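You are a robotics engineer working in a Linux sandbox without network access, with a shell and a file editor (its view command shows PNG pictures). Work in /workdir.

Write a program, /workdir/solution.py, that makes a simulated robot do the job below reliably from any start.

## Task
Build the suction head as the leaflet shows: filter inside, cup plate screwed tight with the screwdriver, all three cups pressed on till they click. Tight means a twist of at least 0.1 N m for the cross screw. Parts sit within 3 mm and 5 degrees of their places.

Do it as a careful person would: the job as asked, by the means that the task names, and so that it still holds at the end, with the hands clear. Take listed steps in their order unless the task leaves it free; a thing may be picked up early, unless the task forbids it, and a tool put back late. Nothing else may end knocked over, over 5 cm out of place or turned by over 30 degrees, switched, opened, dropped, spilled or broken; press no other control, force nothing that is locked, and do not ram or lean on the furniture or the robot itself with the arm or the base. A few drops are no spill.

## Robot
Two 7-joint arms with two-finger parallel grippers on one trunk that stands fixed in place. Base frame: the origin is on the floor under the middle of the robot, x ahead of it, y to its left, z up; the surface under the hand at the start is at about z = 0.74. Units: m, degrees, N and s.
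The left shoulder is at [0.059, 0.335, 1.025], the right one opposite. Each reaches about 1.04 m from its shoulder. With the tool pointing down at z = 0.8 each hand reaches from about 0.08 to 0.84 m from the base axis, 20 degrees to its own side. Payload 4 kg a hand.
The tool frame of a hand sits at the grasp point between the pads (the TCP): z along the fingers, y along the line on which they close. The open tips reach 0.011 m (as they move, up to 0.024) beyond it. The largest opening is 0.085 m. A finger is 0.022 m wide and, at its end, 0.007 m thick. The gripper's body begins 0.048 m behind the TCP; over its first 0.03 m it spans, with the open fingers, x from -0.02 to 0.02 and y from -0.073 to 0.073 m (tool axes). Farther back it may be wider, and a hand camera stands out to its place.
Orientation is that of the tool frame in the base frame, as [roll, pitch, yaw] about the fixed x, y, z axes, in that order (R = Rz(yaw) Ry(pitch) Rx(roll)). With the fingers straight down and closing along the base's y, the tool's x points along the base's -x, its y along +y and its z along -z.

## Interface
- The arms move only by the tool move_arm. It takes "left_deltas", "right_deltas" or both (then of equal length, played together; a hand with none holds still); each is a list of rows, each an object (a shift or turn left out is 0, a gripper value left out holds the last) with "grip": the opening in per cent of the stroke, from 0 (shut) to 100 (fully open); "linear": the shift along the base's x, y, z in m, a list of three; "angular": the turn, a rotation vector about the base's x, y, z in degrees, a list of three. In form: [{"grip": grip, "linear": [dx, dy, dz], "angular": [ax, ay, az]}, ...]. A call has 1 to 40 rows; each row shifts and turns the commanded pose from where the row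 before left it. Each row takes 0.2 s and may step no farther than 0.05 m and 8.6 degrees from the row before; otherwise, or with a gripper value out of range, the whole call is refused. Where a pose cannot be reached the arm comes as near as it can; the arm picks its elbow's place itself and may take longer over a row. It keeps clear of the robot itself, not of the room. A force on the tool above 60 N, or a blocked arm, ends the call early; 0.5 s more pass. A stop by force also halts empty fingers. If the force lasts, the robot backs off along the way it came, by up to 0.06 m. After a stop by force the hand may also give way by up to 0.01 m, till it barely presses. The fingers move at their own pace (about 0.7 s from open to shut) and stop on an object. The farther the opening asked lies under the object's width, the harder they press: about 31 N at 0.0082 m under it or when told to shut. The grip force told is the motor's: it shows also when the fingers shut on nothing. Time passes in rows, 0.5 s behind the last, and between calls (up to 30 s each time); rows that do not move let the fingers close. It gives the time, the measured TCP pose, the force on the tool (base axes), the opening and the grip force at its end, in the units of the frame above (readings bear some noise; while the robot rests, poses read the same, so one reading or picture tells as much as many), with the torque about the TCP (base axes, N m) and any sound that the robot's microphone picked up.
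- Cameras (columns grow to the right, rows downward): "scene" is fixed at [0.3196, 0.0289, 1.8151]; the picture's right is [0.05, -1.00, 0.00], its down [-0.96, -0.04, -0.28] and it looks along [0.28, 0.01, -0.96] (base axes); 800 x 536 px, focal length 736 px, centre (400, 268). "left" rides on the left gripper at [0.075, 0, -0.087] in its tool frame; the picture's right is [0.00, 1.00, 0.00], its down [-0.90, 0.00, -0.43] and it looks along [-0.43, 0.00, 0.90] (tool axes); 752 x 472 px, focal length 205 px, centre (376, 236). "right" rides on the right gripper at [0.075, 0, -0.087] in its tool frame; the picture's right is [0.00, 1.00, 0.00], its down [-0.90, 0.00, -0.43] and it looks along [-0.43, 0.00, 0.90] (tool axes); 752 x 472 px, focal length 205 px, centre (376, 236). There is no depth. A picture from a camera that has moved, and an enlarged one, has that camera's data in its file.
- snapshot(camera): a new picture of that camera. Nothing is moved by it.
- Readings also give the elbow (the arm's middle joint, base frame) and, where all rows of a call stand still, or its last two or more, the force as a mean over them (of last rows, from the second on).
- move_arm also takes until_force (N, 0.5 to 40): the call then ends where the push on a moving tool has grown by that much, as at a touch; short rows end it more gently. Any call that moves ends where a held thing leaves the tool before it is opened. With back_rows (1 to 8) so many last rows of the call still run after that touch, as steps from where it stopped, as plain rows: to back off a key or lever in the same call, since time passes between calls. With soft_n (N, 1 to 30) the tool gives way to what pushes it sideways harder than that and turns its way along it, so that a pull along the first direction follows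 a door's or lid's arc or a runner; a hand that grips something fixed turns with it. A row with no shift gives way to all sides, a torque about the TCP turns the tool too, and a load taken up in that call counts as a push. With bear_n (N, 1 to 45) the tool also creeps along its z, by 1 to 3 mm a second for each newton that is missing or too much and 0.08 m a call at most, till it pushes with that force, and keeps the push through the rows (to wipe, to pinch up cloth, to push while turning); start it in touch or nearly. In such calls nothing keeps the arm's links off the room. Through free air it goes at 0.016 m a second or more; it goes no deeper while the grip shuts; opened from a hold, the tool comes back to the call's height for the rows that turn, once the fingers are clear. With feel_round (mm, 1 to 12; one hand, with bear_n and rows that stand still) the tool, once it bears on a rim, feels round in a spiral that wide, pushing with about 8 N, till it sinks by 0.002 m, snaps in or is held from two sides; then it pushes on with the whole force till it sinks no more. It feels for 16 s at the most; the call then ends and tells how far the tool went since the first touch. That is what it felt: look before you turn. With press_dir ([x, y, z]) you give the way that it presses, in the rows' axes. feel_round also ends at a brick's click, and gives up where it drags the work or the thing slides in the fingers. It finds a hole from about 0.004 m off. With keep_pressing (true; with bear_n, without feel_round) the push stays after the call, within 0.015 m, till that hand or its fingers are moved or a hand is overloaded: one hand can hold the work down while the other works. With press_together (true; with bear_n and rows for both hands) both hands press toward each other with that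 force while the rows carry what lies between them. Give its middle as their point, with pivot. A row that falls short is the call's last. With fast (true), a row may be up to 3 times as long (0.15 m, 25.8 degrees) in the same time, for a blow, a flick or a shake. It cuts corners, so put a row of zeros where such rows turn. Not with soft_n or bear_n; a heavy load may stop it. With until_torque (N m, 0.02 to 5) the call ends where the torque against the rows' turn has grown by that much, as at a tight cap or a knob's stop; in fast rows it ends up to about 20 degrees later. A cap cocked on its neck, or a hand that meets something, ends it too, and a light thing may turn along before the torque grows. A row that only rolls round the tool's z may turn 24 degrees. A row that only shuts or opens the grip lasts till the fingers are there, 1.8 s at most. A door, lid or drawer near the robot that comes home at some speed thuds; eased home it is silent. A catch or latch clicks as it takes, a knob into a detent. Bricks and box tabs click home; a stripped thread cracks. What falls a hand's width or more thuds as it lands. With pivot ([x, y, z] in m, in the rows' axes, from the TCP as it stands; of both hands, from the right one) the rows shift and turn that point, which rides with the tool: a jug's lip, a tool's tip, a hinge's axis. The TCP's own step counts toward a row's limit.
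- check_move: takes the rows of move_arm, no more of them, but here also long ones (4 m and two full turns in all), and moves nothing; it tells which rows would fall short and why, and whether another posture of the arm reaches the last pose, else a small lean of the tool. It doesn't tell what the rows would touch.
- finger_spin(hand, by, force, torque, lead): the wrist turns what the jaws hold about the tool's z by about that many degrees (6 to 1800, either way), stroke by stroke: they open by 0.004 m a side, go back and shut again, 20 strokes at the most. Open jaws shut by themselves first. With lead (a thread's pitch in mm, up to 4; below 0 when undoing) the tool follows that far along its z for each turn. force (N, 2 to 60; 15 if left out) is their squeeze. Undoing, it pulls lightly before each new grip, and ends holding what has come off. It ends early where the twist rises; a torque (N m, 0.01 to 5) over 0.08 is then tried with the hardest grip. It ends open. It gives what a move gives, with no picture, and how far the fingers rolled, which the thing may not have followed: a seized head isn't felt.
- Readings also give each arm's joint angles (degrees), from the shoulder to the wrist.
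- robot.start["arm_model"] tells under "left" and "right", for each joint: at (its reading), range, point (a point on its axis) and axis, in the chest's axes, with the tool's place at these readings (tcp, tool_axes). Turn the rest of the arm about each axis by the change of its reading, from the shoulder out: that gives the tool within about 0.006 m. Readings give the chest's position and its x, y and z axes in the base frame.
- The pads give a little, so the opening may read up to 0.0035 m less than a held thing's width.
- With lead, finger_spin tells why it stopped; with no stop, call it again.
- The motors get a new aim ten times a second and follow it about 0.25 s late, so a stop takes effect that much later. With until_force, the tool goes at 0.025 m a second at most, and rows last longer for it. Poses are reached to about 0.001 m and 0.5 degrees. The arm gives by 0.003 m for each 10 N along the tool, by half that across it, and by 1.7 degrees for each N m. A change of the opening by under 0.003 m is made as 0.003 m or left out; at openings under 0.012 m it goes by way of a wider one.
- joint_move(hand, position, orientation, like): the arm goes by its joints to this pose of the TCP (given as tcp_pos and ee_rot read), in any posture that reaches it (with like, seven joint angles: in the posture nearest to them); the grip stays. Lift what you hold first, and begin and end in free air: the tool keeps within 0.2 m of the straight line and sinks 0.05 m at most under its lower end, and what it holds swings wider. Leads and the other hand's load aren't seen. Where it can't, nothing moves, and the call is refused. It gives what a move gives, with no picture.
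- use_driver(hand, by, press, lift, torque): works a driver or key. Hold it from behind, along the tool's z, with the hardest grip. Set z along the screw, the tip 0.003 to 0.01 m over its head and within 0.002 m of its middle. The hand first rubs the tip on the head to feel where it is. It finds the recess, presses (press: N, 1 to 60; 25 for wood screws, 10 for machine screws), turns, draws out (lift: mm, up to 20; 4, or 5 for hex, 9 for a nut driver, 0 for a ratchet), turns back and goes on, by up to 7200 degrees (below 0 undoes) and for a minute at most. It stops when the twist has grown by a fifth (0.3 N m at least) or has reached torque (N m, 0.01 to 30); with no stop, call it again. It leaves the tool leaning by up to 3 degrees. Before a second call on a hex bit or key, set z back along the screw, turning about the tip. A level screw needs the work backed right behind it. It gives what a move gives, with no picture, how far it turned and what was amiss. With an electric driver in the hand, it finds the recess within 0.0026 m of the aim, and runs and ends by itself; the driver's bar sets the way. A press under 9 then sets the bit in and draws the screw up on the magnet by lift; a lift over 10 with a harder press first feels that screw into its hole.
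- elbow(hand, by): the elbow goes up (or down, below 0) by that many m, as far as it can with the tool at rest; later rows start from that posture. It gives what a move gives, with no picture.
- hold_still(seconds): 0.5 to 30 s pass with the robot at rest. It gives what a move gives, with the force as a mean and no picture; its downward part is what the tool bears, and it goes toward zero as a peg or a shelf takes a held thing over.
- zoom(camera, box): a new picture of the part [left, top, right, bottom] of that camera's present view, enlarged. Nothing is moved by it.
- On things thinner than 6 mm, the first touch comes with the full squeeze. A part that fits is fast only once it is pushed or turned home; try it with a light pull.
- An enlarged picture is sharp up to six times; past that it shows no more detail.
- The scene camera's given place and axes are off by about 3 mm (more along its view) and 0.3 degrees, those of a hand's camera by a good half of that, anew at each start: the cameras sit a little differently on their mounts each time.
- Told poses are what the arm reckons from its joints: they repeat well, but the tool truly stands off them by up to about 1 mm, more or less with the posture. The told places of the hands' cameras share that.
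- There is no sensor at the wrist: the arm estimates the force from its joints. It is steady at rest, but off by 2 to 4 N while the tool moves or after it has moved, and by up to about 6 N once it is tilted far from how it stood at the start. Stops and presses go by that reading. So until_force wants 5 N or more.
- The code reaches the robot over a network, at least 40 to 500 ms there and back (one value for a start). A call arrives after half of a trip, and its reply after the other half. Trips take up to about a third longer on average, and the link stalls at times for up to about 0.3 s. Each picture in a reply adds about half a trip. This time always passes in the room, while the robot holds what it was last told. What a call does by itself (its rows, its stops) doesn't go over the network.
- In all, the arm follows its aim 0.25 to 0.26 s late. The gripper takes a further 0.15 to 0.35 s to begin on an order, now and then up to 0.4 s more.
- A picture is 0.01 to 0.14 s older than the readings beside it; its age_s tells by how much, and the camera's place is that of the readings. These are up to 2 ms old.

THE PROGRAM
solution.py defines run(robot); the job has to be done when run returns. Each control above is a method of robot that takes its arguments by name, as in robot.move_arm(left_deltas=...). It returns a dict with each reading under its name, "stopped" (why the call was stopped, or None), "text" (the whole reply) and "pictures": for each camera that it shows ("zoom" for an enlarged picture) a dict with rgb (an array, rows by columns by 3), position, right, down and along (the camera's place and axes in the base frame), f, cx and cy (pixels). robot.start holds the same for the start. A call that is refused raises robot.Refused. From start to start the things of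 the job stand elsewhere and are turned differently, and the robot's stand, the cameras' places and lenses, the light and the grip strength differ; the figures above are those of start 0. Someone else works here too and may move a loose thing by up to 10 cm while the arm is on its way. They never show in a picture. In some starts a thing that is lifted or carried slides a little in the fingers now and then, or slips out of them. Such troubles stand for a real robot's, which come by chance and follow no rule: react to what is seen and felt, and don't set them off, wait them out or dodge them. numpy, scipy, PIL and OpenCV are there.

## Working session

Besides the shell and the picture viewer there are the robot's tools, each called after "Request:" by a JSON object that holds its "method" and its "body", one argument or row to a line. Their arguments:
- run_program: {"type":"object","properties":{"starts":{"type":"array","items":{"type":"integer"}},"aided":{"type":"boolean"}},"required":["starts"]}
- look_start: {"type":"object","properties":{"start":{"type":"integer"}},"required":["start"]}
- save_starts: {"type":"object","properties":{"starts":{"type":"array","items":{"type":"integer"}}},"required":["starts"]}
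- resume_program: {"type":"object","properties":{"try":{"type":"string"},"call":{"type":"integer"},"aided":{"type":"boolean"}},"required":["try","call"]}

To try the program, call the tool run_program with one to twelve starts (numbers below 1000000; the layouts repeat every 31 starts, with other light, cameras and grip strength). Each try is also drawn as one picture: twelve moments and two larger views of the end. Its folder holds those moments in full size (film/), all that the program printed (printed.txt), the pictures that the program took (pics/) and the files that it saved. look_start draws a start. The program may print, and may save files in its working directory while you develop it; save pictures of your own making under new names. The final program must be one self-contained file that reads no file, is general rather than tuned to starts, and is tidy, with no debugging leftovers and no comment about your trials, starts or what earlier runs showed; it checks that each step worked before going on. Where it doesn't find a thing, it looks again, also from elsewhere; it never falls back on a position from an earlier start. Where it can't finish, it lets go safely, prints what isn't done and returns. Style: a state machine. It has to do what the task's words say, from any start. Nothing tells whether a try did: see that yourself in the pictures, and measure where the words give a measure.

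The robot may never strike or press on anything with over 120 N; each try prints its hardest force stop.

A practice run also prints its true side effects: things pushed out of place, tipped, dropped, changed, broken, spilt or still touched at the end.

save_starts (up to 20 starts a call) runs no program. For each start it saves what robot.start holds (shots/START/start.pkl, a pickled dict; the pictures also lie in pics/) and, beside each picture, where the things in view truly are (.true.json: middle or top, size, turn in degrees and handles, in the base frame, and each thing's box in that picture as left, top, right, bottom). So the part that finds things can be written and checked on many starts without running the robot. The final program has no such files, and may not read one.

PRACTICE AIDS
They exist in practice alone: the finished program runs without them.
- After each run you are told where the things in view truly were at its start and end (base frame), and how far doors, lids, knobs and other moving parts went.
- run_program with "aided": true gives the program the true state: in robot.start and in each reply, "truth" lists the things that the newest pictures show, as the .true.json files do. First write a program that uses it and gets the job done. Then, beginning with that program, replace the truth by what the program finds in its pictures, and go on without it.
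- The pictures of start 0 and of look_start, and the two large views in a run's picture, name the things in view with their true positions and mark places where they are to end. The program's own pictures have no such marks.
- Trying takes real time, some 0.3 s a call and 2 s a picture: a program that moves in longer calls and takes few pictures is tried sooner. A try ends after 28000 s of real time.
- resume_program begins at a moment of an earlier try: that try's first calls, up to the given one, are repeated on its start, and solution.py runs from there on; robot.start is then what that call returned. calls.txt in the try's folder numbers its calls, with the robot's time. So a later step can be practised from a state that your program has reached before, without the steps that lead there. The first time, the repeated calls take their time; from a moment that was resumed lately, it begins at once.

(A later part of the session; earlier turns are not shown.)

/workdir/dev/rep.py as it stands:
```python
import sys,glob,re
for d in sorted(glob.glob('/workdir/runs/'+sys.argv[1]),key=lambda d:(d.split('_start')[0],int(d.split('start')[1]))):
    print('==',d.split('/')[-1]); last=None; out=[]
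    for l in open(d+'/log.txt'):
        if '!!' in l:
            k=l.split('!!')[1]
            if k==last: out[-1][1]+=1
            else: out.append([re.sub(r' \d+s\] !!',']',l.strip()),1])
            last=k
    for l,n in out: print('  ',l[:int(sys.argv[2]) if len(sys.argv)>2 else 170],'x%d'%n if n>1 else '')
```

```bash
cd /workdir; python3 dev/rep.py '030*' 130
```

```text
== 030_start2
   [80] INJECT filter [0.629  0.0739 0.8994] yaw 57 lean 0@57 
   [81] insert_filter: the filter slipped out of the left hand 
   [86] LANDED [('filter', [0.625, 0.257, 0.756], 90)] 
   [106] insert_filter: the filter cannot be brought to its place as it is held 
   [113] LANDED [('filter', [0.818, 0.6, 0.756], 90)] 
   [113] recover: the filter slipped out of the left hand 
   [114] LANDED [('filter', [0.818, 0.6, 0.756], 90)] 
   [138] insert_filter: no filter is to be seen 
   [143] LANDED [] 
   [167] insert_filter: no filter is to be seen 
   [172] LANDED [] 
   [196] insert_filter: no filter is to be seen 
   [201] LANDED [] 
   [225] insert_filter: no filter is to be seen 
   [230] LANDED [] 
   [254] insert_filter: no filter is to be seen 
   [259] LANDED [] 
   [283] insert_filter: no filter is to be seen 
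   [288] LANDED [] 
   [312] insert_filter: no filter is to be seen 
   [317] LANDED [] 
   [341] insert_filter: no filter is to be seen 
   [346] LANDED [] 
   [370] insert_filter: no filter is to be seen 
   [375] LANDED [] 
   [399] insert_filter: no filter is to be seen 
   [404] LANDED [] 
   [428] insert_filter: no filter is to be seen 
   [433] LANDED [] 
   [457] insert_filter: no filter is to be seen 
   [462] LANDED [] 
   [486] insert_filter: no filter is to be seen 
   [491] LANDED [] 
   [515] insert_filter: no filter is to be seen 
   [520] LANDED [] 
   [544] insert_filter: no filter is to be seen 
   [549] LANDED [] 
   [573] insert_filter: no filter is to be seen 
   [578] LANDED [] 
   [602] insert_filter: no filter is to be seen 
   [607] LANDED [] 
   [631] insert_filter: no filter is to be seen 
   [636] LANDED [] 
   [660] insert_filter: no filter is to be seen 
   [665] LANDED [] 
   [689] insert_filter: no filter is to be seen 
   [694] LANDED [] 
   [718] insert_filter: no filter is to be seen 
   [723] LANDED [] 
   [747] insert_filter: no filter is to be seen 
   [752] LANDED [] 
   [752] Not done: 1 x filter not in place. 
   [752] Not done: 1 x plate not in place. 
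   [752] Not done: 2 x screw not in place. 
   [752] Not done: 3 x cup not in place. 
   [752] Not done: 2 x screw not tight. 
== 030_start5
   [79] INJECT filter [0.5995 0.1897 0.8896] yaw 90 lean 0@180 
   [80] insert_filter: the filter slipped out of the left hand 
   [85] LANDED [('filter', [0.573, 0.183, 0.831], 89)] 
   [144] insert_filter: the filter cannot be brought to its place as it is held 
   [156] LANDED [('filter', [0.34, 0.201, 0.759], 180)] 
   [251] INJECT cup [0.509  0.2016 0.8895] yaw 125 lean 0@152 
   [252] clear_round_housing: the cup slipped out of the left hand 
   [257] LANDED [] 
   [313] stand_screw: there is no way to take the screw 
   [314] LANDED [] 
   [331] stand_screw: the screw is not where it was 
   [336] LANDED [] 
   [476] INJECT screwdriver [0.4243 0.0541 0.983 ] yaw -177 lean 44@90 
   [477] tighten: the screwdriver slipped out of the left hand 
   [482] LANDED [] 
   [507] INJECT screwdriver [ 0.4688 -0.0291  0.8303] yaw -117 lean 9@-63 
   [508] take_driver: the screwdriver slipped out of the right hand 
   [513] LANDED [] 
   [534] take_driver: the screwdriver slipped out of the right hand 
   [539] LANDED [] 
   [741] INJECT cup [ 0.7445 -0.0168  0.8981] yaw 135 lean 20@136 
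   [742] press_cup: the cup slipped out of the left hand 
   [747] LANDED [('on cup', [0.748, -0.018, 0.758], 0), ('on cup', [0.629, 0.14, 0.846], 0), ('on cup', [0.542, 0.19, 0.846], 1)] 
   [795] The suction head is built. 
== 030_start6
   [82] INJECT filter [0.5875 0.24   0.8811] yaw 135 lean 0@-90 
   [83] insert_filter: the filter slipped out of the left hand 
   [88] LANDED [('filter', [0.566, 0.274, 0.759], 0)] 
   [139] clear_round_housing: the screw is not where it was 
   [144] LANDED [('filter', [0.6, 0.14, 0.81], 0)] 
   [155] clear_round_housing: the screw is not where it was 
   [160] LANDED [('filter', [0.6, 0.14, 0.81], 0)] 
   [194] INJECT plate [0.5866 0.3794 0.8675] yaw 145 lean 0@10 
   [195] seat_plate: the plate slipped out of the left hand 
   [200] LANDED [(' plate', [0.575, 0.436, 0.755], 0)] 
   [347] INJECT screw [0.596  0.0872 0.8709] yaw -105 lean 78@-105 
   [348] stand_screw: the screw slipped out of the right hand 
   [353] LANDED [(' screw', [0.6, 0.175, 0.824], 0), (' screw', [0.598, 0.105, 0.824], 20)] 
   [428] stand_screw: the fingers did not close on the screw 
   [433] LANDED [(' screw', [0.6, 0.175, 0.824], 0), (' screw', [0.434, 0.12, 0.749], 0)] 
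   [473] stand_screw: the fingers did not close on the screw 
   [478] LANDED [(' screw', [0.6, 0.175, 0.824], 0), (' screw', [0.434, 0.12, 0.749], 0)] 
   [523] INJECT screw [0.4405 0.1384 0.8948] yaw -80 lean 36@106 
   [524] stand_screw: the screw slipped out of the left hand 
   [529] LANDED [(' screw', [0.6, 0.175, 0.824], 0), (' screw', [0.473, 0.005, 0.749], 180)] 
   [541] stand_screw: there is no way to take the screw 
   [542] LANDED [(' screw', [0.6, 0.175, 0.824], 0), (' screw', [0.473, 0.005, 0.749], 180)] 
   [554] stand_screw: there is no way to take the screw 
   [555] LANDED [(' screw', [0.6, 0.175, 0.824], 0), (' screw', [0.473, 0.005, 0.749], 180)] 
   [567] stand_screw: there is no way to take the screw 
   [568] LANDED [(' screw', [0.6, 0.175, 0.824], 0), (' screw', [0.473, 0.005, 0.749], 180)] 
   [580] stand_screw: there is no way to take the screw 
   [581] LANDED [(' screw', [0.6, 0.175, 0.824], 0), (' screw', [0.473, 0.005, 0.749], 180)] 
   [593] stand_screw: there is no way to take the screw 
   [594] LANDED [(' screw', [0.6, 0.175, 0.824], 0), (' screw', [0.473, 0.005, 0.749], 180)] 
   [606] stand_screw: there is no way to take the screw 
   [607] LANDED [(' screw', [0.6, 0.175, 0.824], 0), (' screw', [0.473, 0.005, 0.749], 180)] 
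   [619] stand_screw: there is no way to take the screw 
   [620] LANDED [(' screw', [0.6, 0.175, 0.824], 0), (' screw', [0.473, 0.005, 0.749], 180)] 
   [632] stand_screw: there is no way to take the screw 
   [633] LANDED [(' screw', [0.6, 0.175, 0.824], 0), (' screw', [0.473, 0.005, 0.749], 180)] 
   [645] stand_screw: there is no way to take the screw 
   [646] LANDED [(' screw', [0.6, 0.175, 0.824], 0), (' screw', [0.473, 0.005, 0.749], 180)] 
   [658] stand_screw: there is no way to take the screw 
   [659] LANDED [(' screw', [0.6, 0.175, 0.824], 0), (' screw', [0.473, 0.005, 0.749], 180)] 
   [671] stand_screw: there is no way to take the screw 
   [672] LANDED [(' screw', [0.6, 0.175, 0.824], 0), (' screw', [0.473, 0.005, 0.749], 180)] 
   [684] stand_screw: there is no way to take the screw 
   [685] LANDED [(' screw', [0.6, 0.175, 0.824], 0), (' screw', [0.473, 0.005, 0.749], 180)] 
   [697] stand_screw: there is no way to take the screw 
   [698] LANDED [(' screw', [0.6, 0.175, 0.824], 0), (' screw', [0.473, 0.005, 0.749], 180)] 
   [710] stand_screw: there is no way to take the screw 
   [711] LANDED [(' screw', [0.6, 0.175, 0.824], 0), (' screw', [0.473, 0.005, 0.749], 180)] 
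   [723] stand_screw: there is no way to take the screw 
   [724] LANDED [(' screw', [0.6, 0.175, 0.824], 0), (' screw', [0.473, 0.005, 0.749], 180)] 
   [736] stand_screw: there is no way to take the screw 
   [737] LANDED [(' screw', [0.6, 0.175, 0.824], 0), (' screw', [0.473, 0.005, 0.749], 180)] 
   [749] stand_screw: there is no way to take the screw 
   [750] LANDED [(' screw', [0.6, 0.175, 0.824], 0), (' screw', [0.473, 0.005, 0.749], 180)] 
   [762] stand_screw: there is no way to take the screw 
   [763] LANDED [(' screw', [0.6, 0.175, 0.824], 0), (' screw', [0.473, 0.005, 0.749], 180)] 
   [775] stand_screw: there is no way to take the screw 
   [776] LANDED [(' screw', [0.6, 0.175, 0.824], 0), (' screw', [0.473, 0.005, 0.749], 180)] 
   [776] Not done: 1 x screw not in place. 
   [776] Not done: 3 x cup not in place. 
   [776] Not done: 2 x screw not tight. 
== 030_start8
   [109] clear_round_housing: the screw is not where it was 
   [114] LANDED [('filter', [0.599, -0.01, 0.81], 0)] 
   [211] stand_screw: there is no way to take the screw 
   [212] LANDED [(' screw', [0.728, -0.012, 0.744], 78), (' screw', [0.6, -0.045, 0.824], 0)] 
   [226] stand_screw: the screw is not where it was 
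   [231] LANDED [(' screw', [0.728, -0.012, 0.744], 78), (' screw', [0.6, -0.045, 0.824], 0)] 
   [244] stand_screw: the screw is not where it was 
   [249] LANDED [(' screw', [0.728, -0.012, 0.744], 78), (' screw', [0.6, -0.045, 0.824], 0)] 
   [278] INJECT screw [0.5156 0.0785 0.8966] yaw -52 lean 8@-51 
   [279] stand_screw: the screw slipped out of the right hand 
   [284] LANDED [(' screw', [0.569, 0.165, 0.744], 78), (' screw', [0.6, -0.045, 0.824], 0)] 
   [354] INJECT screwdriver [ 0.4235 -0.041   0.8687] yaw -90 lean 37@-90 
   [355] take_driver: the screwdriver slipped out of the right hand 
   [360] LANDED [] 
   [404] INJECT screwdriver [0.4731 0.0321 0.9946] yaw -151 lean 31@91 
   [405] tighten: the screwdriver slipped out of the left hand 
   [410] LANDED [] 
   [431] INJECT cup [0.4742 0.0437 0.8088] yaw -150 lean 0@-105 
   [432] take_driver: the cup slipped out of the right hand 
   [437] LANDED [('on cup', [0.46, 0.003, 0.758], 0), ('on cup', [0.757, 0.044, 0.758], 0), ('on cup', [0.744, -0.296, 0.758], 0)] 
   [584] INJECT cup [0.5212 0.1587 0.8669] yaw -90 lean 0@64 
   [585] press_cup: the cup slipped out of the right hand 
   [590] LANDED [('on cup', [0.52, 0.16, 0.758], 0), ('on cup', [0.757, 0.044, 0.758], 0), ('on cup', [0.744, -0.296, 0.758], 0)] 
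   [610] INJECT cup [ 0.7367 -0.2821  0.8148] yaw -90 lean 0@180 
   [611] press_cup: the cup slipped out of the right hand 
   [616] LANDED [('on cup', [0.52, 0.16, 0.758], 0), ('on cup', [0.757, 0.044, 0.758], 0), ('on cup', [0.744, -0.296, 0.758], 0)] 
   [772] The suction head is built. 
== 030_start9
   [79] INJECT filter [0.5546 0.0795 0.8997] yaw -90 lean 0@18 
   [80] insert_filter: the filter slipped out of the right hand 
   [85] LANDED [('filter', [0.512, 0.093, 0.759], 0)] 
   [212] INJECT screw [0.4715 0.0219 0.8958] yaw 35 lean 0@35 
   [213] stand_screw: the screw slipped out of the left hand 
   [218] LANDED [(' screw', [0.447, 0.066, 0.744], 78), (' screw', [0.649, -0.061, 0.744], 78)] 
   [276] stand_screw: there is no way to take the screw 
   [277] LANDED [(' screw', [0.6, 0.005, 0.824], 0), (' screw', [0.649, -0.061, 0.744], 78)] 
   [289] stand_screw: there is no way to take the screw 
   [290] LANDED [(' screw', [0.6, 0.005, 0.824], 0), (' screw', [0.649, -0.061, 0.744], 78)] 
   [304] stand_screw: the screw is not where it was 
   [309] LANDED [(' screw', [0.6, 0.005, 0.824], 0), (' screw', [0.649, -0.061, 0.744], 78)] 
   [321] stand_screw: there is no way to take the screw 
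   [322] LANDED [(' screw', [0.6, 0.005, 0.824], 0), (' screw', [0.649, -0.061, 0.744], 78)] 
   [334] stand_screw: there is no way to take the screw 
   [335] LANDED [(' screw', [0.6, 0.005, 0.824], 0), (' screw', [0.649, -0.061, 0.744], 78)] 
   [347] stand_screw: there is no way to take the screw 
   [348] LANDED [(' screw', [0.6, 0.005, 0.824], 0), (' screw', [0.649, -0.061, 0.744], 78)] 
   [360] stand_screw: there is no way to take the screw 
   [361] LANDED [(' screw', [0.6, 0.005, 0.824], 0), (' screw', [0.649, -0.061, 0.744], 78)] 
   [373] stand_screw: there is no way to take the screw 
   [374] LANDED [(' screw', [0.6, 0.005, 0.824], 0), (' screw', [0.649, -0.061, 0.744], 78)] 
   [386] stand_screw: there is no way to take the screw 
   [387] LANDED [(' screw', [0.6, 0.005, 0.824], 0), (' screw', [0.649, -0.061, 0.744], 78)] 
   [399] stand_screw: there is no way to take the screw 
   [400] LANDED [(' screw', [0.6, 0.005, 0.824], 0), (' screw', [0.649, -0.061, 0.744], 78)] 
   [412] stand_screw: there is no way to take the screw 
   [413] LANDED [(' screw', [0.6, 0.005, 0.824], 0), (' screw', [0.649, -0.061, 0.744], 78)] 
   [425] stand_screw: there is no way to take the screw 
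   [426] LANDED [(' screw', [0.6, 0.005, 0.824], 0), (' screw', [0.649, -0.061, 0.744], 78)] 
   [438] stand_screw: there is no way to take the screw 
   [439] LANDED [(' screw', [0.6, 0.005, 0.824], 0), (' screw', [0.649, -0.061, 0.744], 78)] 
   [451] stand_screw: there is no way to take the screw 
   [452] LANDED [(' screw', [0.6, 0.005, 0.824], 0), (' screw', [0.649, -0.061, 0.744], 78)] 
   [464] stand_screw: there is no way to take the screw 
   [465] LANDED [(' screw', [0.6, 0.005, 0.824], 0), (' screw', [0.649, -0.061, 0.744], 78)] 
   [477] stand_screw: there is no way to take the screw 
   [478] LANDED [(' screw', [0.6, 0.005, 0.824], 0), (' screw', [0.649, -0.061, 0.744], 78)] 
   [490] stand_screw: there is no way to take the screw 
   [491] LANDED [(' screw', [0.6, 0.005, 0.824], 0), (' screw', [0.649, -0.061, 0.744], 78)] 
   [503] stand_screw: there is no way to take the screw 
   [504] LANDED [(' screw', [0.6, 0.005, 0.824], 0), (' screw', [0.649, -0.061, 0.744], 78)] 
   [516] stand_screw: there is no way to take the screw 
   [517] LANDED [(' screw', [0.6, 0.005, 0.824], 0), (' screw', [0.649, -0.061, 0.744], 78)] 
   [529] stand_screw: there is no way to take the screw 
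   [530] LANDED [(' screw', [0.6, 0.005, 0.824], 0), (' screw', [0.649, -0.061, 0.744], 78)] 
   [542] stand_screw: there is no way to take the screw 
   [543] LANDED [(' screw', [0.6, 0.005, 0.824], 0), (' screw', [0.649, -0.061, 0.744], 78)] 
   [555] stand_screw: there is no way to take the screw 
   [556] LANDED [(' screw', [0.6, 0.005, 0.824], 0), (' screw', [0.649, -0.061, 0.744], 78)] 
   [556] Not done: 1 x screw not in place. 
   [556] Not done: 3 x cup not in place. 
   [556] Not done: 2 x screw not tight. 
== 030_start11
   [81] INJECT filter [0.5998 0.0906 0.8965] yaw 60 lean 0@-31 
   [82] insert_filter: the filter slipped out of the left hand 
   [87] LANDED [('filter', [0.602, 0.097, 0.827], 50)] 
   [95] insert_filter: the filter is not where it was 
   [100] LANDED [('filter', [0.602, 0.097, 0.827], 50)] 
   [107] insert_filter: the filter is not where it was 
   [112] LANDED [('filter', [0.602, 0.097, 0.827], 50)] 
   [119] insert_filter: the filter is not where it was 
   [124] LANDED [('filter', [0.602, 0.097, 0.827], 50)] 
   [131] insert_filter: the filter is not where it was 
   [136] LANDED [('filter', [0.602, 0.097, 0.827], 50)] 
   [143] insert_filter: the filter is not where it was 
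   [148] LANDED [('filter', [0.602, 0.097, 0.827], 50)] 
   [155] insert_filter: the filter is not where it was 
   [160] LANDED [('filter', [0.602, 0.097, 0.827], 50)] 
   [167] insert_filter: the filter is not where it was 
   [172] LANDED [('filter', [0.602, 0.097, 0.827], 50)] 
   [179] insert_filter: the filter is not where it was 
   [184] LANDED [('filter', [0.602, 0.097, 0.827], 50)] 
   [191] insert_filter: the filter is not where it was 
   [196] LANDED [('filter', [0.602, 0.097, 0.827], 50)] 
   [203] insert_filter: the filter is not where it was 
   [208] LANDED [('filter', [0.602, 0.097, 0.827], 50)] 
   [215] insert_filter: the filter is not where it was 
   [220] LANDED [('filter', [0.602, 0.097, 0.827], 50)] 
   [227] insert_filter: the filter is not where it was 
   [232] LANDED [('filter', [0.602, 0.097, 0.827], 50)] 
   [239] insert_filter: the filter is not where it was 
   [244] LANDED [('filter', [0.602, 0.097, 0.827], 50)] 
   [251] insert_filter: the filter is not where it was 
   [256] LANDED [('filter', [0.602, 0.097, 0.827], 50)] 
   [263] insert_filter: the filter is not where it was 
   [268] LANDED [('filter', [0.602, 0.097, 0.827], 50)] 
   [275] insert_filter: the filter is not where it was 
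   [280] LANDED [('filter', [0.602, 0.097, 0.827], 50)] 
   [287] insert_filter: the filter is not where it was 
   [292] LANDED [('filter', [0.602, 0.097, 0.827], 50)] 
   [299] insert_filter: the filter is not where it was 
   [304] LANDED [('filter', [0.602, 0.097, 0.827], 50)] 
   [311] insert_filter: the filter is not where it was 
   [316] LANDED [('filter', [0.602, 0.097, 0.827], 50)] 
   [323] insert_filter: the filter is not where it was 
   [328] LANDED [('filter', [0.602, 0.097, 0.827], 50)] 
   [335] insert_filter: the filter is not where it was 
   [340] LANDED [('filter', [0.602, 0.097, 0.827], 50)] 
   [347] insert_filter: the filter is not where it was 
   [352] LANDED [('filter', [0.602, 0.097, 0.827], 50)] 
   [359] insert_filter: the filter is not where it was 
   [364] LANDED [('filter', [0.602, 0.097, 0.827], 50)] 
   [364] Not done: 1 x filter not in place. 
   [364] Not done: 1 x plate not in place. 
   [364] Not done: 2 x screw not in place. 
   [364] Not done: 3 x cup not in place. 
   [364] Not done: 2 x screw not tight. 
== 030_start13
   [79] INJECT filter [0.5682 0.1407 0.8817] yaw 163 lean 0@-152 
   [80] insert_filter: the filter slipped out of the left hand 
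   [85] LANDED [('filter', [0.501, 0.245, 0.756], 90)] 
   [116] insert_filter: the filter cannot be brought to its place as it is held 
   [128] LANDED [('filter', [0.429, 0.081, 0.759], 0)] 
   [220] INJECT cup [0.4607 0.161  0.8018] yaw 45 lean 10@44 
   [221] clear_round_housing: the cup slipped out of the left hand 
   [226] LANDED [('on cup', [0.4, 0.04, 0.758], 0), ('on cup', [0.38, 0.11, 0.756], 76), ('on cup', [0.664, -0.082, 0.77], 0)] 
   [277] stand_screw: there is no way to take the screw 
   [278] LANDED [(' plate', [0.635, 0.14, 0.83], 0)] 
   [293] stand_screw: the screw is not where it was 
   [298] LANDED [(' plate', [0.635, 0.14, 0.83], 0)] 
   [312] stand_screw: the screw is not where it was 
   [317] LANDED [(' plate', [0.635, 0.14, 0.83], 0)] 
   [332] stand_screw: the screw is not where it was 
   [337] LANDED [(' plate', [0.635, 0.14, 0.83], 0)] 
   [373] INJECT screw [0.6445 0.1908 0.9062] yaw 104 lean 78@104 
   [374] stand_screw: the screw slipped out of the left hand 
   [379] LANDED [(' screw', [0.742, 0.052, 0.744], 78), (' screw', [0.648, 0.156, 0.854], 0)] 
   [412] INJECT screw [0.7382 0.0527 0.8454] yaw 157 lean 10@157 
   [413] stand_screw: the screw slipped out of the left hand 
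   [418] LANDED [(' screw', [0.712, 0.054, 0.749], 180), (' screw', [0.648, 0.157, 0.854], 0)] 
   [430] stand_screw: there is no way to take the screw 
   [431] LANDED [(' screw', [0.712, 0.054, 0.749], 180), (' screw', [0.648, 0.157, 0.854], 0)] 
   [444] stand_screw: there is no way to take the screw 
   [445] LANDED [(' screw', [0.712, 0.054, 0.749], 180), (' screw', [0.648, 0.157, 0.854], 0)] 
   [458] stand_screw: there is no way to take the screw 
   [459] LANDED [(' screw', [0.712, 0.054, 0.749], 180), (' screw', [0.648, 0.157, 0.854], 0)] 
   [472] stand_screw: there is no way to take the screw 
   [473] LANDED [(' screw', [0.712, 0.054, 0.749], 180), (' screw', [0.648, 0.157, 0.854], 0)] 
   [486] stand_screw: there is no way to take the screw 
   [487] LANDED [(' screw', [0.712, 0.054, 0.749], 180), (' screw', [0.648, 0.157, 0.854], 0)] 
   [500] stand_screw: there is no way to take the screw 
   [501] LANDED [(' screw', [0.712, 0.054, 0.749], 180), (' screw', [0.648, 0.157, 0.854], 0)] 
   [514] stand_screw: there is no way to take the screw 
   [515] LANDED [(' screw', [0.712, 0.054, 0.749], 180), (' screw', [0.648, 0.157, 0.854], 0)] 
   [528] stand_screw: there is no way to take the screw 
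   [529] LANDED [(' screw', [0.712, 0.054, 0.749], 180), (' screw', [0.648, 0.157, 0.854], 0)] 
   [542] stand_screw: there is no way to take the screw 
   [543] LANDED [(' screw', [0.712, 0.054, 0.749], 180), (' screw', [0.648, 0.157, 0.854], 0)] 
   [556] stand_screw: there is no way to take the screw 
   [557] LANDED [(' screw', [0.712, 0.054, 0.749], 180), (' screw', [0.648, 0.157, 0.854], 0)] 
   [570] stand_screw: there is no way to take the screw 
   [571] LANDED [(' screw', [0.712, 0.054, 0.749], 180), (' screw', [0.648, 0.157, 0.854], 0)] 
   [584] stand_screw: there is no way to take the screw 
   [585] LANDED [(' screw', [0.712, 0.054, 0.749], 180), (' screw', [0.648, 0.157, 0.854], 0)] 
   [598] stand_screw: there is no way to take the screw 
   [599] LANDED [(' screw', [0.712, 0.054, 0.749], 180), (' screw', [0.648, 0.157, 0.854], 0)] 
   [612] stand_screw: there is no way to take the screw 
   [613] LANDED [(' screw', [0.712, 0.054, 0.749], 180), (' screw', [0.648, 0.157, 0.854], 0)] 
   [626] stand_screw: there is no way to take the screw 
   [627] LANDED [(' screw', [0.712, 0.054, 0.749], 180), (' screw', [0.648, 0.157, 0.854], 0)] 
   [640] stand_screw: there is no way to take the screw 
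   [641] LANDED [(' screw', [0.712, 0.054, 0.749], 180), (' screw', [0.648, 0.157, 0.854], 0)] 
   [654] stand_screw: there is no way to take the screw 
   [655] LANDED [(' screw', [0.712, 0.054, 0.749], 180), (' screw', [0.648, 0.157, 0.854], 0)] 
   [668] stand_screw: there is no way to take the screw 
   [669] LANDED [(' screw', [0.712, 0.054, 0.749], 180), (' screw', [0.648, 0.157, 0.854], 0)] 
   [669] Not done: 2 x screw not in place. 
   [669] Not done: 3 x cup not in place. 
   [669] Not done: 2 x screw not tight. 
== 030_start14
   [79] INJECT filter [0.7093 0.252  0.901 ] yaw 90 lean 0@-135 
   [80] insert_filter: the filter slipped out of the left hand 
   [85] LANDED [('filter', [0.676, 0.278, 0.756], 90)] 
   [140] insert_filter: the filter cannot be brought to its place as it is held 
   [152] LANDED [('filter', [0.34, 0.121, 0.759], 0)] 
   [177] insert_filter: the filter slipped out of the right hand 
   [182] LANDED [('filter', [0.508, 0.131, 0.756], 90)] 
   [248] insert_filter: the filter cannot be brought to its place as it is held 
   [260] LANDED [] 
   [322] INJECT plate [0.5997 0.1413 0.8844] yaw -129 lean 0@-84 
   [323] seat_plate: the plate slipped out of the left hand 
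   [328] LANDED [(' plate', [0.585, 0.154, 0.84], 15)] 
   [354] seat_plate: no plate is to be seen 
   [359] LANDED [(' plate', [0.585, 0.154, 0.84], 15)] 
   [386] seat_plate: no plate is to be seen 
   [391] LANDED [(' plate', [0.585, 0.154, 0.84], 15)] 
   [418] seat_plate: no plate is to be seen 
   [423] LANDED [(' plate', [0.585, 0.154, 0.84], 15)] 
   [450] seat_plate: no plate is to be seen 
   [455] LANDED [(' plate', [0.585, 0.154, 0.84], 15)] 
   [481] seat_plate: no plate is to be seen 
   [486] LANDED [(' plate', [0.585, 0.154, 0.84], 15)] 
   [512] seat_plate: no plate is to be seen 
   [517] LANDED [(' plate', [0.585, 0.154, 0.84], 15)] 
   [543] seat_plate: no plate is to be seen 
   [548] LANDED [(' plate', [0.585, 0.154, 0.84], 15)] 
   [574] seat_plate: no plate is to be seen 
   [579] LANDED [(' plate', [0.585, 0.154, 0.84], 15)] 
   [605] seat_plate: no plate is to be seen 
   [610] LANDED [(' plate', [0.585, 0.154, 0.84], 15)] 
   [636] seat_plate: no plate is to be seen 
   [641] LANDED [(' plate', [0.585, 0.154, 0.84], 15)] 
   [667] seat_plate: no plate is to be seen 
   [672] LANDED [(' plate', [0.585, 0.154, 0.84], 15)] 
   [699] seat_plate: no plate is to be seen 
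   [704] LANDED [(' plate', [0.585, 0.154, 0.84], 15)] 
   [730] seat_plate: no plate is to be seen 
   [735] LANDED [(' plate', [0.585, 0.154, 0.84], 15)] 
   [761] seat_plate: no plate is to be seen 
   [766] LANDED [(' plate', [0.585, 0.154, 0.84], 15)] 
   [792] seat_plate: no plate is to be seen 
   [797] LANDED [(' plate', [0.585, 0.154, 0.84], 15)] 
   [824] seat_plate: no plate is to be seen 
   [829] LANDED [(' plate', [0.585, 0.154, 0.84], 15)] 
   [855] seat_plate: no plate is to be seen 
   [860] LANDED [(' plate', [0.585, 0.154, 0.84], 15)] 
   [887] seat_plate: no plate is to be seen 
   [892] LANDED [(' plate', [0.585, 0.154, 0.84], 15)] 
   [918] seat_plate: no plate is to be seen 
   [923] LANDED [(' plate', [0.585, 0.154, 0.84], 15)] 
   [949] seat_plate: no plate is to be seen 
   [954] LANDED [(' plate', [0.585, 0.154, 0.84], 15)] 
   [980] seat_plate: no plate is to be seen 
   [985] LANDED [(' plate', [0.585, 0.154, 0.84], 15)] 
   [1011] seat_plate: no plate is to be seen 
   [1016] LANDED [(' plate', [0.585, 0.154, 0.84], 15)] 
   [1043] seat_plate: no plate is to be seen 
   [1048] LANDED [(' plate', [0.585, 0.154, 0.84], 15)] 
   [1048] Not done: 1 x plate not in place. 
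   [1048] Not done: 2 x screw not in place. 
   [1048] Not done: 3 x cup not in place. 
   [1048] Not done: 2 x screw not tight. 
```

```bash
cd /workdir && ls && wc -l src/* && cat src/10_geometry* src/15_models*
```

```text
__pycache__
build.sh
dev
ex
mont.py
pics
resume.sh
runs
shots
solution.py
src
src_029
src_v0
src_v1
start0
v
  142 src/10_geometry.py
  133 src/15_models.py
  215 src/20_vision.py
  267 src/30_arm.py
  236 src/40_bench.py
  147 src/50_planner.py
  385 src/60_hands.py
  208 src/70_job.py
 1733 total
"""Builds the suction head: filter, cup plate, two screws and three cups.

The job is a state machine (class Job). Each state finds what it needs in new
pictures, acts, checks the outcome and names the next state. Poses are 4 x 4
matrices in the base frame; lengths are in m, angles in degrees.
"""
import functools
import itertools
from collections import Counter
from contextlib import suppress
from dataclasses import dataclass, field

import cv2
import numpy as np
from scipy.spatial.transform import Rotation

X, Y, Z = np.eye(3)
TABLE = 0.74


class Setback(Exception):
    """A step did not work; its state may be tried again."""


# --------------------------------------------------------------------- geometry

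def unit(v):
    v = np.asarray(v, float)
    return v / np.linalg.norm(v, axis=-1, keepdims=True)


def turn(axis, degrees):
    return cv2.Rodrigues(unit(axis) * np.radians(degrees))[0]


def rotation_vector(R):
    return Rotation.from_matrix(R).as_rotvec(degrees=True)


def heading(degrees):
    return turn(Z, degrees) @ X


def bearing(v):
    return float(np.degrees(np.arctan2(v[1], v[0])))


def wrap(degrees):
    return (degrees + 180.0) % 360.0 - 180.0


def angle(a, b):
    return float(np.degrees(np.arccos(np.clip(unit(a) @ unit(b), -1, 1))))


def swing(a, b):
    """The least rotation that takes direction a to direction b."""
    axis = np.cross(a, b)
    return turn(axis, angle(a, b)) if np.linalg.norm(axis) > 1e-9 else np.eye(3)


def axes(z, x):
    """The rotation with this z axis and its x axis nearest to x."""
    z = unit(z)
    y = unit(np.cross(z, x))
    return np.column_stack([np.cross(y, z), y, z])


def pose(position=(0, 0, 0), rotation=np.eye(3)):
    T = np.eye(4)
    T[:3, :3], T[:3, 3] = rotation, position
    return T


def origin(T):
    return T[:3, 3]


def inverse(T):
    return pose(-T[:3, :3].T @ origin(T), T[:3, :3].T)


def apply(T, points):
    return np.asarray(points, float) @ T[:3, :3].T + origin(T)


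def shifted(T, by):
    return pose(by) @ T


def raised(T, by):
    return shifted(T, by * Z)


def backed(T, by):
    """The tool pose T drawn back along its fingers."""
    return T @ pose(-by * Z)


def apart(a, b):
    """The level distance between two points."""
    return float(np.hypot(*(np.asarray(a)[:2] - np.asarray(b)[:2])))


def difference(A, B):
    """The distance and the angle between two poses."""
    cosine = (np.sum(A[:3, :3] * B[:3, :3]) - 1) / 2
    return float(np.linalg.norm(origin(A) - origin(B))), float(np.degrees(np.arccos(np.clip(cosine, -1, 1))))


def near(A, B, distance, degrees):
    return all(np.less(difference(A, B), (distance, degrees)))


def tool_axes(yaw, lean=(0, 0, 0)):
    """Fingers down, turned by yaw about the vertical, then leaned by a rotation vector."""
    return cv2.Rodrigues(np.radians(lean))[0] @ turn(Z, yaw) @ np.diag([-1.0, 1, -1])


def yaw_and_lean(R):
    lean = swing(-Z, R[:, 2])
    return bearing(-lean.T @ R[:, 0]), rotation_vector(lean)


def ring(radius, z, centre=(0, 0), n=32, phase=0.0):
    a = np.radians(phase + np.arange(n) * 360 / n)
    return np.column_stack([centre[0] + radius * np.cos(a), centre[1] + radius * np.sin(a), np.full(n, z)])


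def lathe(*profile, centre=(0, 0)):
    """A turned body as convex solids, from (z, radius) pairs."""
    rings = [ring(r, z, centre) for z, r in profile]
    return [np.vstack(pair) for pair in zip(rings, rings[1:])]


def box(xs, ys, zs):
    return np.array(list(itertools.product(xs, ys, zs)), float)


def moved(T, solids):
    return [apply(T, s) for s in solids]


# ------------------------------------------------------------- the parts' shapes
# A turned part has its origin at the end that goes into the assembly; its z runs to the other end.

HOUSING_TOP = 0.075
SCREW_HOLES = np.array([[0, 0.035, 0], [0, -0.035, 0]])
NIPPLES = np.array([0.058 * heading(a) for a in (60, -60, 180)])
PLATE_TOP, NIPPLE_TOP, BOSS_TOP = 0.008, 0.023, 0.030
RACK_TOP, RECESS = 0.012, 0.003
FILTER_DEPTH, SCREW_TRAVEL, CUP_SEAT, LOOSE_CUP = 0.024, 0.006, 0.013, 0.021

FILTER = lathe((0, 0.016), (0.038, 0.016))
CUP = lathe((0, 0.0094), (0.012, 0.0094), (0.0162, 0.0162), (0.0178, 0.0162), (0.0213, 0.0128),
            (0.0253, 0.0173), (0.0269, 0.0173), (0.0294, 0.0144), (0.035, 0.0197), (0.036, 0.0197))
SHANK = lathe((0, 0.0022), (0.001, 0.003), (0.014, 0.003))
HEAD = lathe((0.014, 0.0055), (0.017, 0.0055), (0.0183, 0.004))
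BIT = lathe((0, 0.001), (0.005, 0.0028), (0.013, 0.0028))
WINGS = [np.vstack([box((-r, r), (-w, w), [z]) for z, r, w in ((0, 6e-4, 3e-4), (0.0045, 0.0028, 3e-4), (0.013, 0.0028, 0.0012))])
         @ turn(Z, a) for a in (0, 90)]
BLADE = lathe((0.013, 0.003), (0.103, 0.003))
HANDLE = lathe((0.103, 0.0107), (0.107, 0.0128), (0.122, 0.0122), (0.138, 0.0151), (0.154, 0.0164),
               (0.188, 0.0164), (0.197, 0.0153), (0.202, 0.007))
TRIANGLE = [np.vstack([ring(0.0208, z, c) for c in NIPPLES for z in (0, PLATE_TOP)])]
BOSS = lathe((PLATE_TOP, 0.021), (BOSS_TOP, 0.021))
BRASS = [s for c in NIPPLES for s in [np.vstack([ring(0.0084, z, c, 6) for z in (PLATE_TOP, 0.0135)])]
         + lathe((0.0135, 0.0047), (NIPPLE_TOP, 0.0047), centre=c)]
PLATE_HOLES = [ring(0.0037, PLATE_TOP, c) for c in SCREW_HOLES]
PIN_HOLE = [ring(0.0034, PLATE_TOP, (0.035, 0))]

# The fixtures, from the middle of the housing's top.
SEAL = [ring(0.0235, 0.0005)]
TAPPED_HOLES = [ring(0.0032, 0, c) for c in SCREW_HOLES]
BASE_PLATE = [box((-0.0655, 0.0655), (-0.0655, 0.0655), (-HOUSING_TOP, 0.008 - HOUSING_TOP))]
HOUSING = lathe((-HOUSING_TOP, 0.048), (0, 0.048)) + [box((0.04, 0.072), (-0.008, 0.008), (-0.05, -0.028))] \
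    + [s for x, y in itertools.product((-0.053, 0.053), repeat=2)
       for s in lathe((-HOUSING_TOP, 0.007), (0.015 - HOUSING_TOP, 0.007), centre=(x, y))]
RACK = [box((0.024, 0.094), (-0.327, -0.127), (-HOUSING_TOP, RACK_TOP - HOUSING_TOP)),
        box((-0.022, 0.024), (-0.287, -0.167), (-HOUSING_TOP, RACK_TOP - HOUSING_TOP))]
PEGS = [s for y in (-0.155, -0.227, -0.3) for s in lathe((-0.07, 0.005), (-0.05, 0.005), centre=(0.064, y))]
RACK_HOLES = [ring(0.003, RACK_TOP - HOUSING_TOP + 1e-4, (0, y)) for y in (-0.197, -0.257)]
TABLE_HALF = np.array([0.42, 0.62])

# The leaflet is a tent; it is known by the blue cups in its drawings (across, up the page).
LEAFLET = [box((-d, d), (-0.21, 0.21), (0, 0.265 * (1.08 - d / 0.0965))) for d in np.linspace(0.0965, 0.008, 12)]
LEAFLET_PRINT = np.array([(-0.0965 + 0.342 * up, across, 0.94 * up) for across, up in [
    (-0.161, 0.105), (-0.126, 0.034), (-0.09, 0.105), (-0.011, 0.115), (0.037, 0.091),
    (0.042, 0.132), (0.111, 0.143), (0.124, 0.099), (0.158, 0.082), (0.161, 0.111)]])


@dataclass(eq=False)
class Kind:
    """A kind of loose thing: its looks, how it is gripped, and how it lies on its side."""
    name: str
    count: int
    looks: list
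    length: float
    width: float
    grip_at: float
    grip_depth: float
    slope: float = 0.0
    lying_height: float = 0.0
    more_solids: list = field(default_factory=list)

    @property
    def solids(self):
        return [s for _, solids in self.looks for s in solids] + self.more_solids

    @property
    def radius(self):
        return float(np.linalg.norm(np.vstack(self.solids) - self.length / 2 * Z, axis=1).max())

    def lying(self, foot, direction):
        tilted = axes(turn(Z, direction) @ turn(Y, -self.slope) @ X, Z)
        return pose(foot + self.lying_height * Z, tilted) @ pose(-self.length / 2 * Z)

    def standing(self, foot, yaw=0.0):
        return pose(foot, turn(Z, yaw))


AIR_FILTER = Kind("filter", 1, [("orange", FILTER)], length=0.038,
                  width=0.032, grip_at=0.033, grip_depth=0.006, lying_height=0.016)
CUP_PLATE = Kind("plate", 1, [("brass", BRASS), ("dark", PLATE_HOLES + PIN_HOLE)], length=BOSS_TOP,
                 width=0.042, grip_at=0.021, grip_depth=0.009, more_solids=TRIANGLE + BOSS)
SCREW = Kind("screw", 2, [("rough", SHANK + HEAD)], length=0.018,
             width=0.011, grip_at=0.0157, grip_depth=0.0, slope=12, lying_height=0.0043)
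SUCTION_CUP = Kind("cup", 3, [("blue", CUP)], length=0.036,
                   width=0.039, grip_at=0.031, grip_depth=0.014, slope=16, lying_height=0.0168)
DRIVER = Kind("screwdriver", 1, [("dark", HANDLE), ("dark", BIT)], length=0.202,
              width=0.006, grip_at=0.085, grip_depth=0.007, slope=3.3, lying_height=0.0148, more_solids=BLADE)
KINDS = (AIR_FILTER, CUP_PLATE, SCREW, SUCTION_CUP, DRIVER)

# What shows of a screw on the wooden rack, of a thing in the fingers, and of a part in its seat.
SCREW_ON_WOOD = [("blue", SHANK + HEAD)]
HELD_LOOKS = {SCREW: [("grey", SHANK + HEAD), ("grey", [ring(0.0044, 0.0183)])],
              DRIVER: [("grey", HANDLE), ("grey", BLADE), ("dark", BIT)]}
SEATED_LOOKS = {AIR_FILTER: [("orange", lathe((FILTER_DEPTH, 0.016), (0.038, 0.016)))],
                SCREW: [("grey", [ring(0.0044, 0.018)]), ("grey", [ring(0.0028, 0.018)]),
                        ("grey", lathe((0.014, 0.0053), (0.017, 0.0053), (0.018, 0.0044)))],
                CUP_PLATE: CUP_PLATE.looks, SUCTION_CUP: SUCTION_CUP.looks}


@dataclass(eq=False)
class Thing:
    kind: Kind
    pose: np.ndarray
    quality: float = 1.0

    def along(self, length):
        return apply(self.pose, length * Z)

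    @property
    def middle(self):
        return self.along(self.kind.length / 2)

    @property
    def axis(self):
        return self.pose[:3, 2]

    @property
    def upright(self):
        return self.axis[2] > 0.8

    @property
    def lies(self):
        return abs(self.axis[2]) < 0.8

    @property
    def solids(self):
        return moved(self.pose, self.kind.solids)

    @property
    def floor(self):
        return np.vstack(self.solids)[:, 2].min()
```

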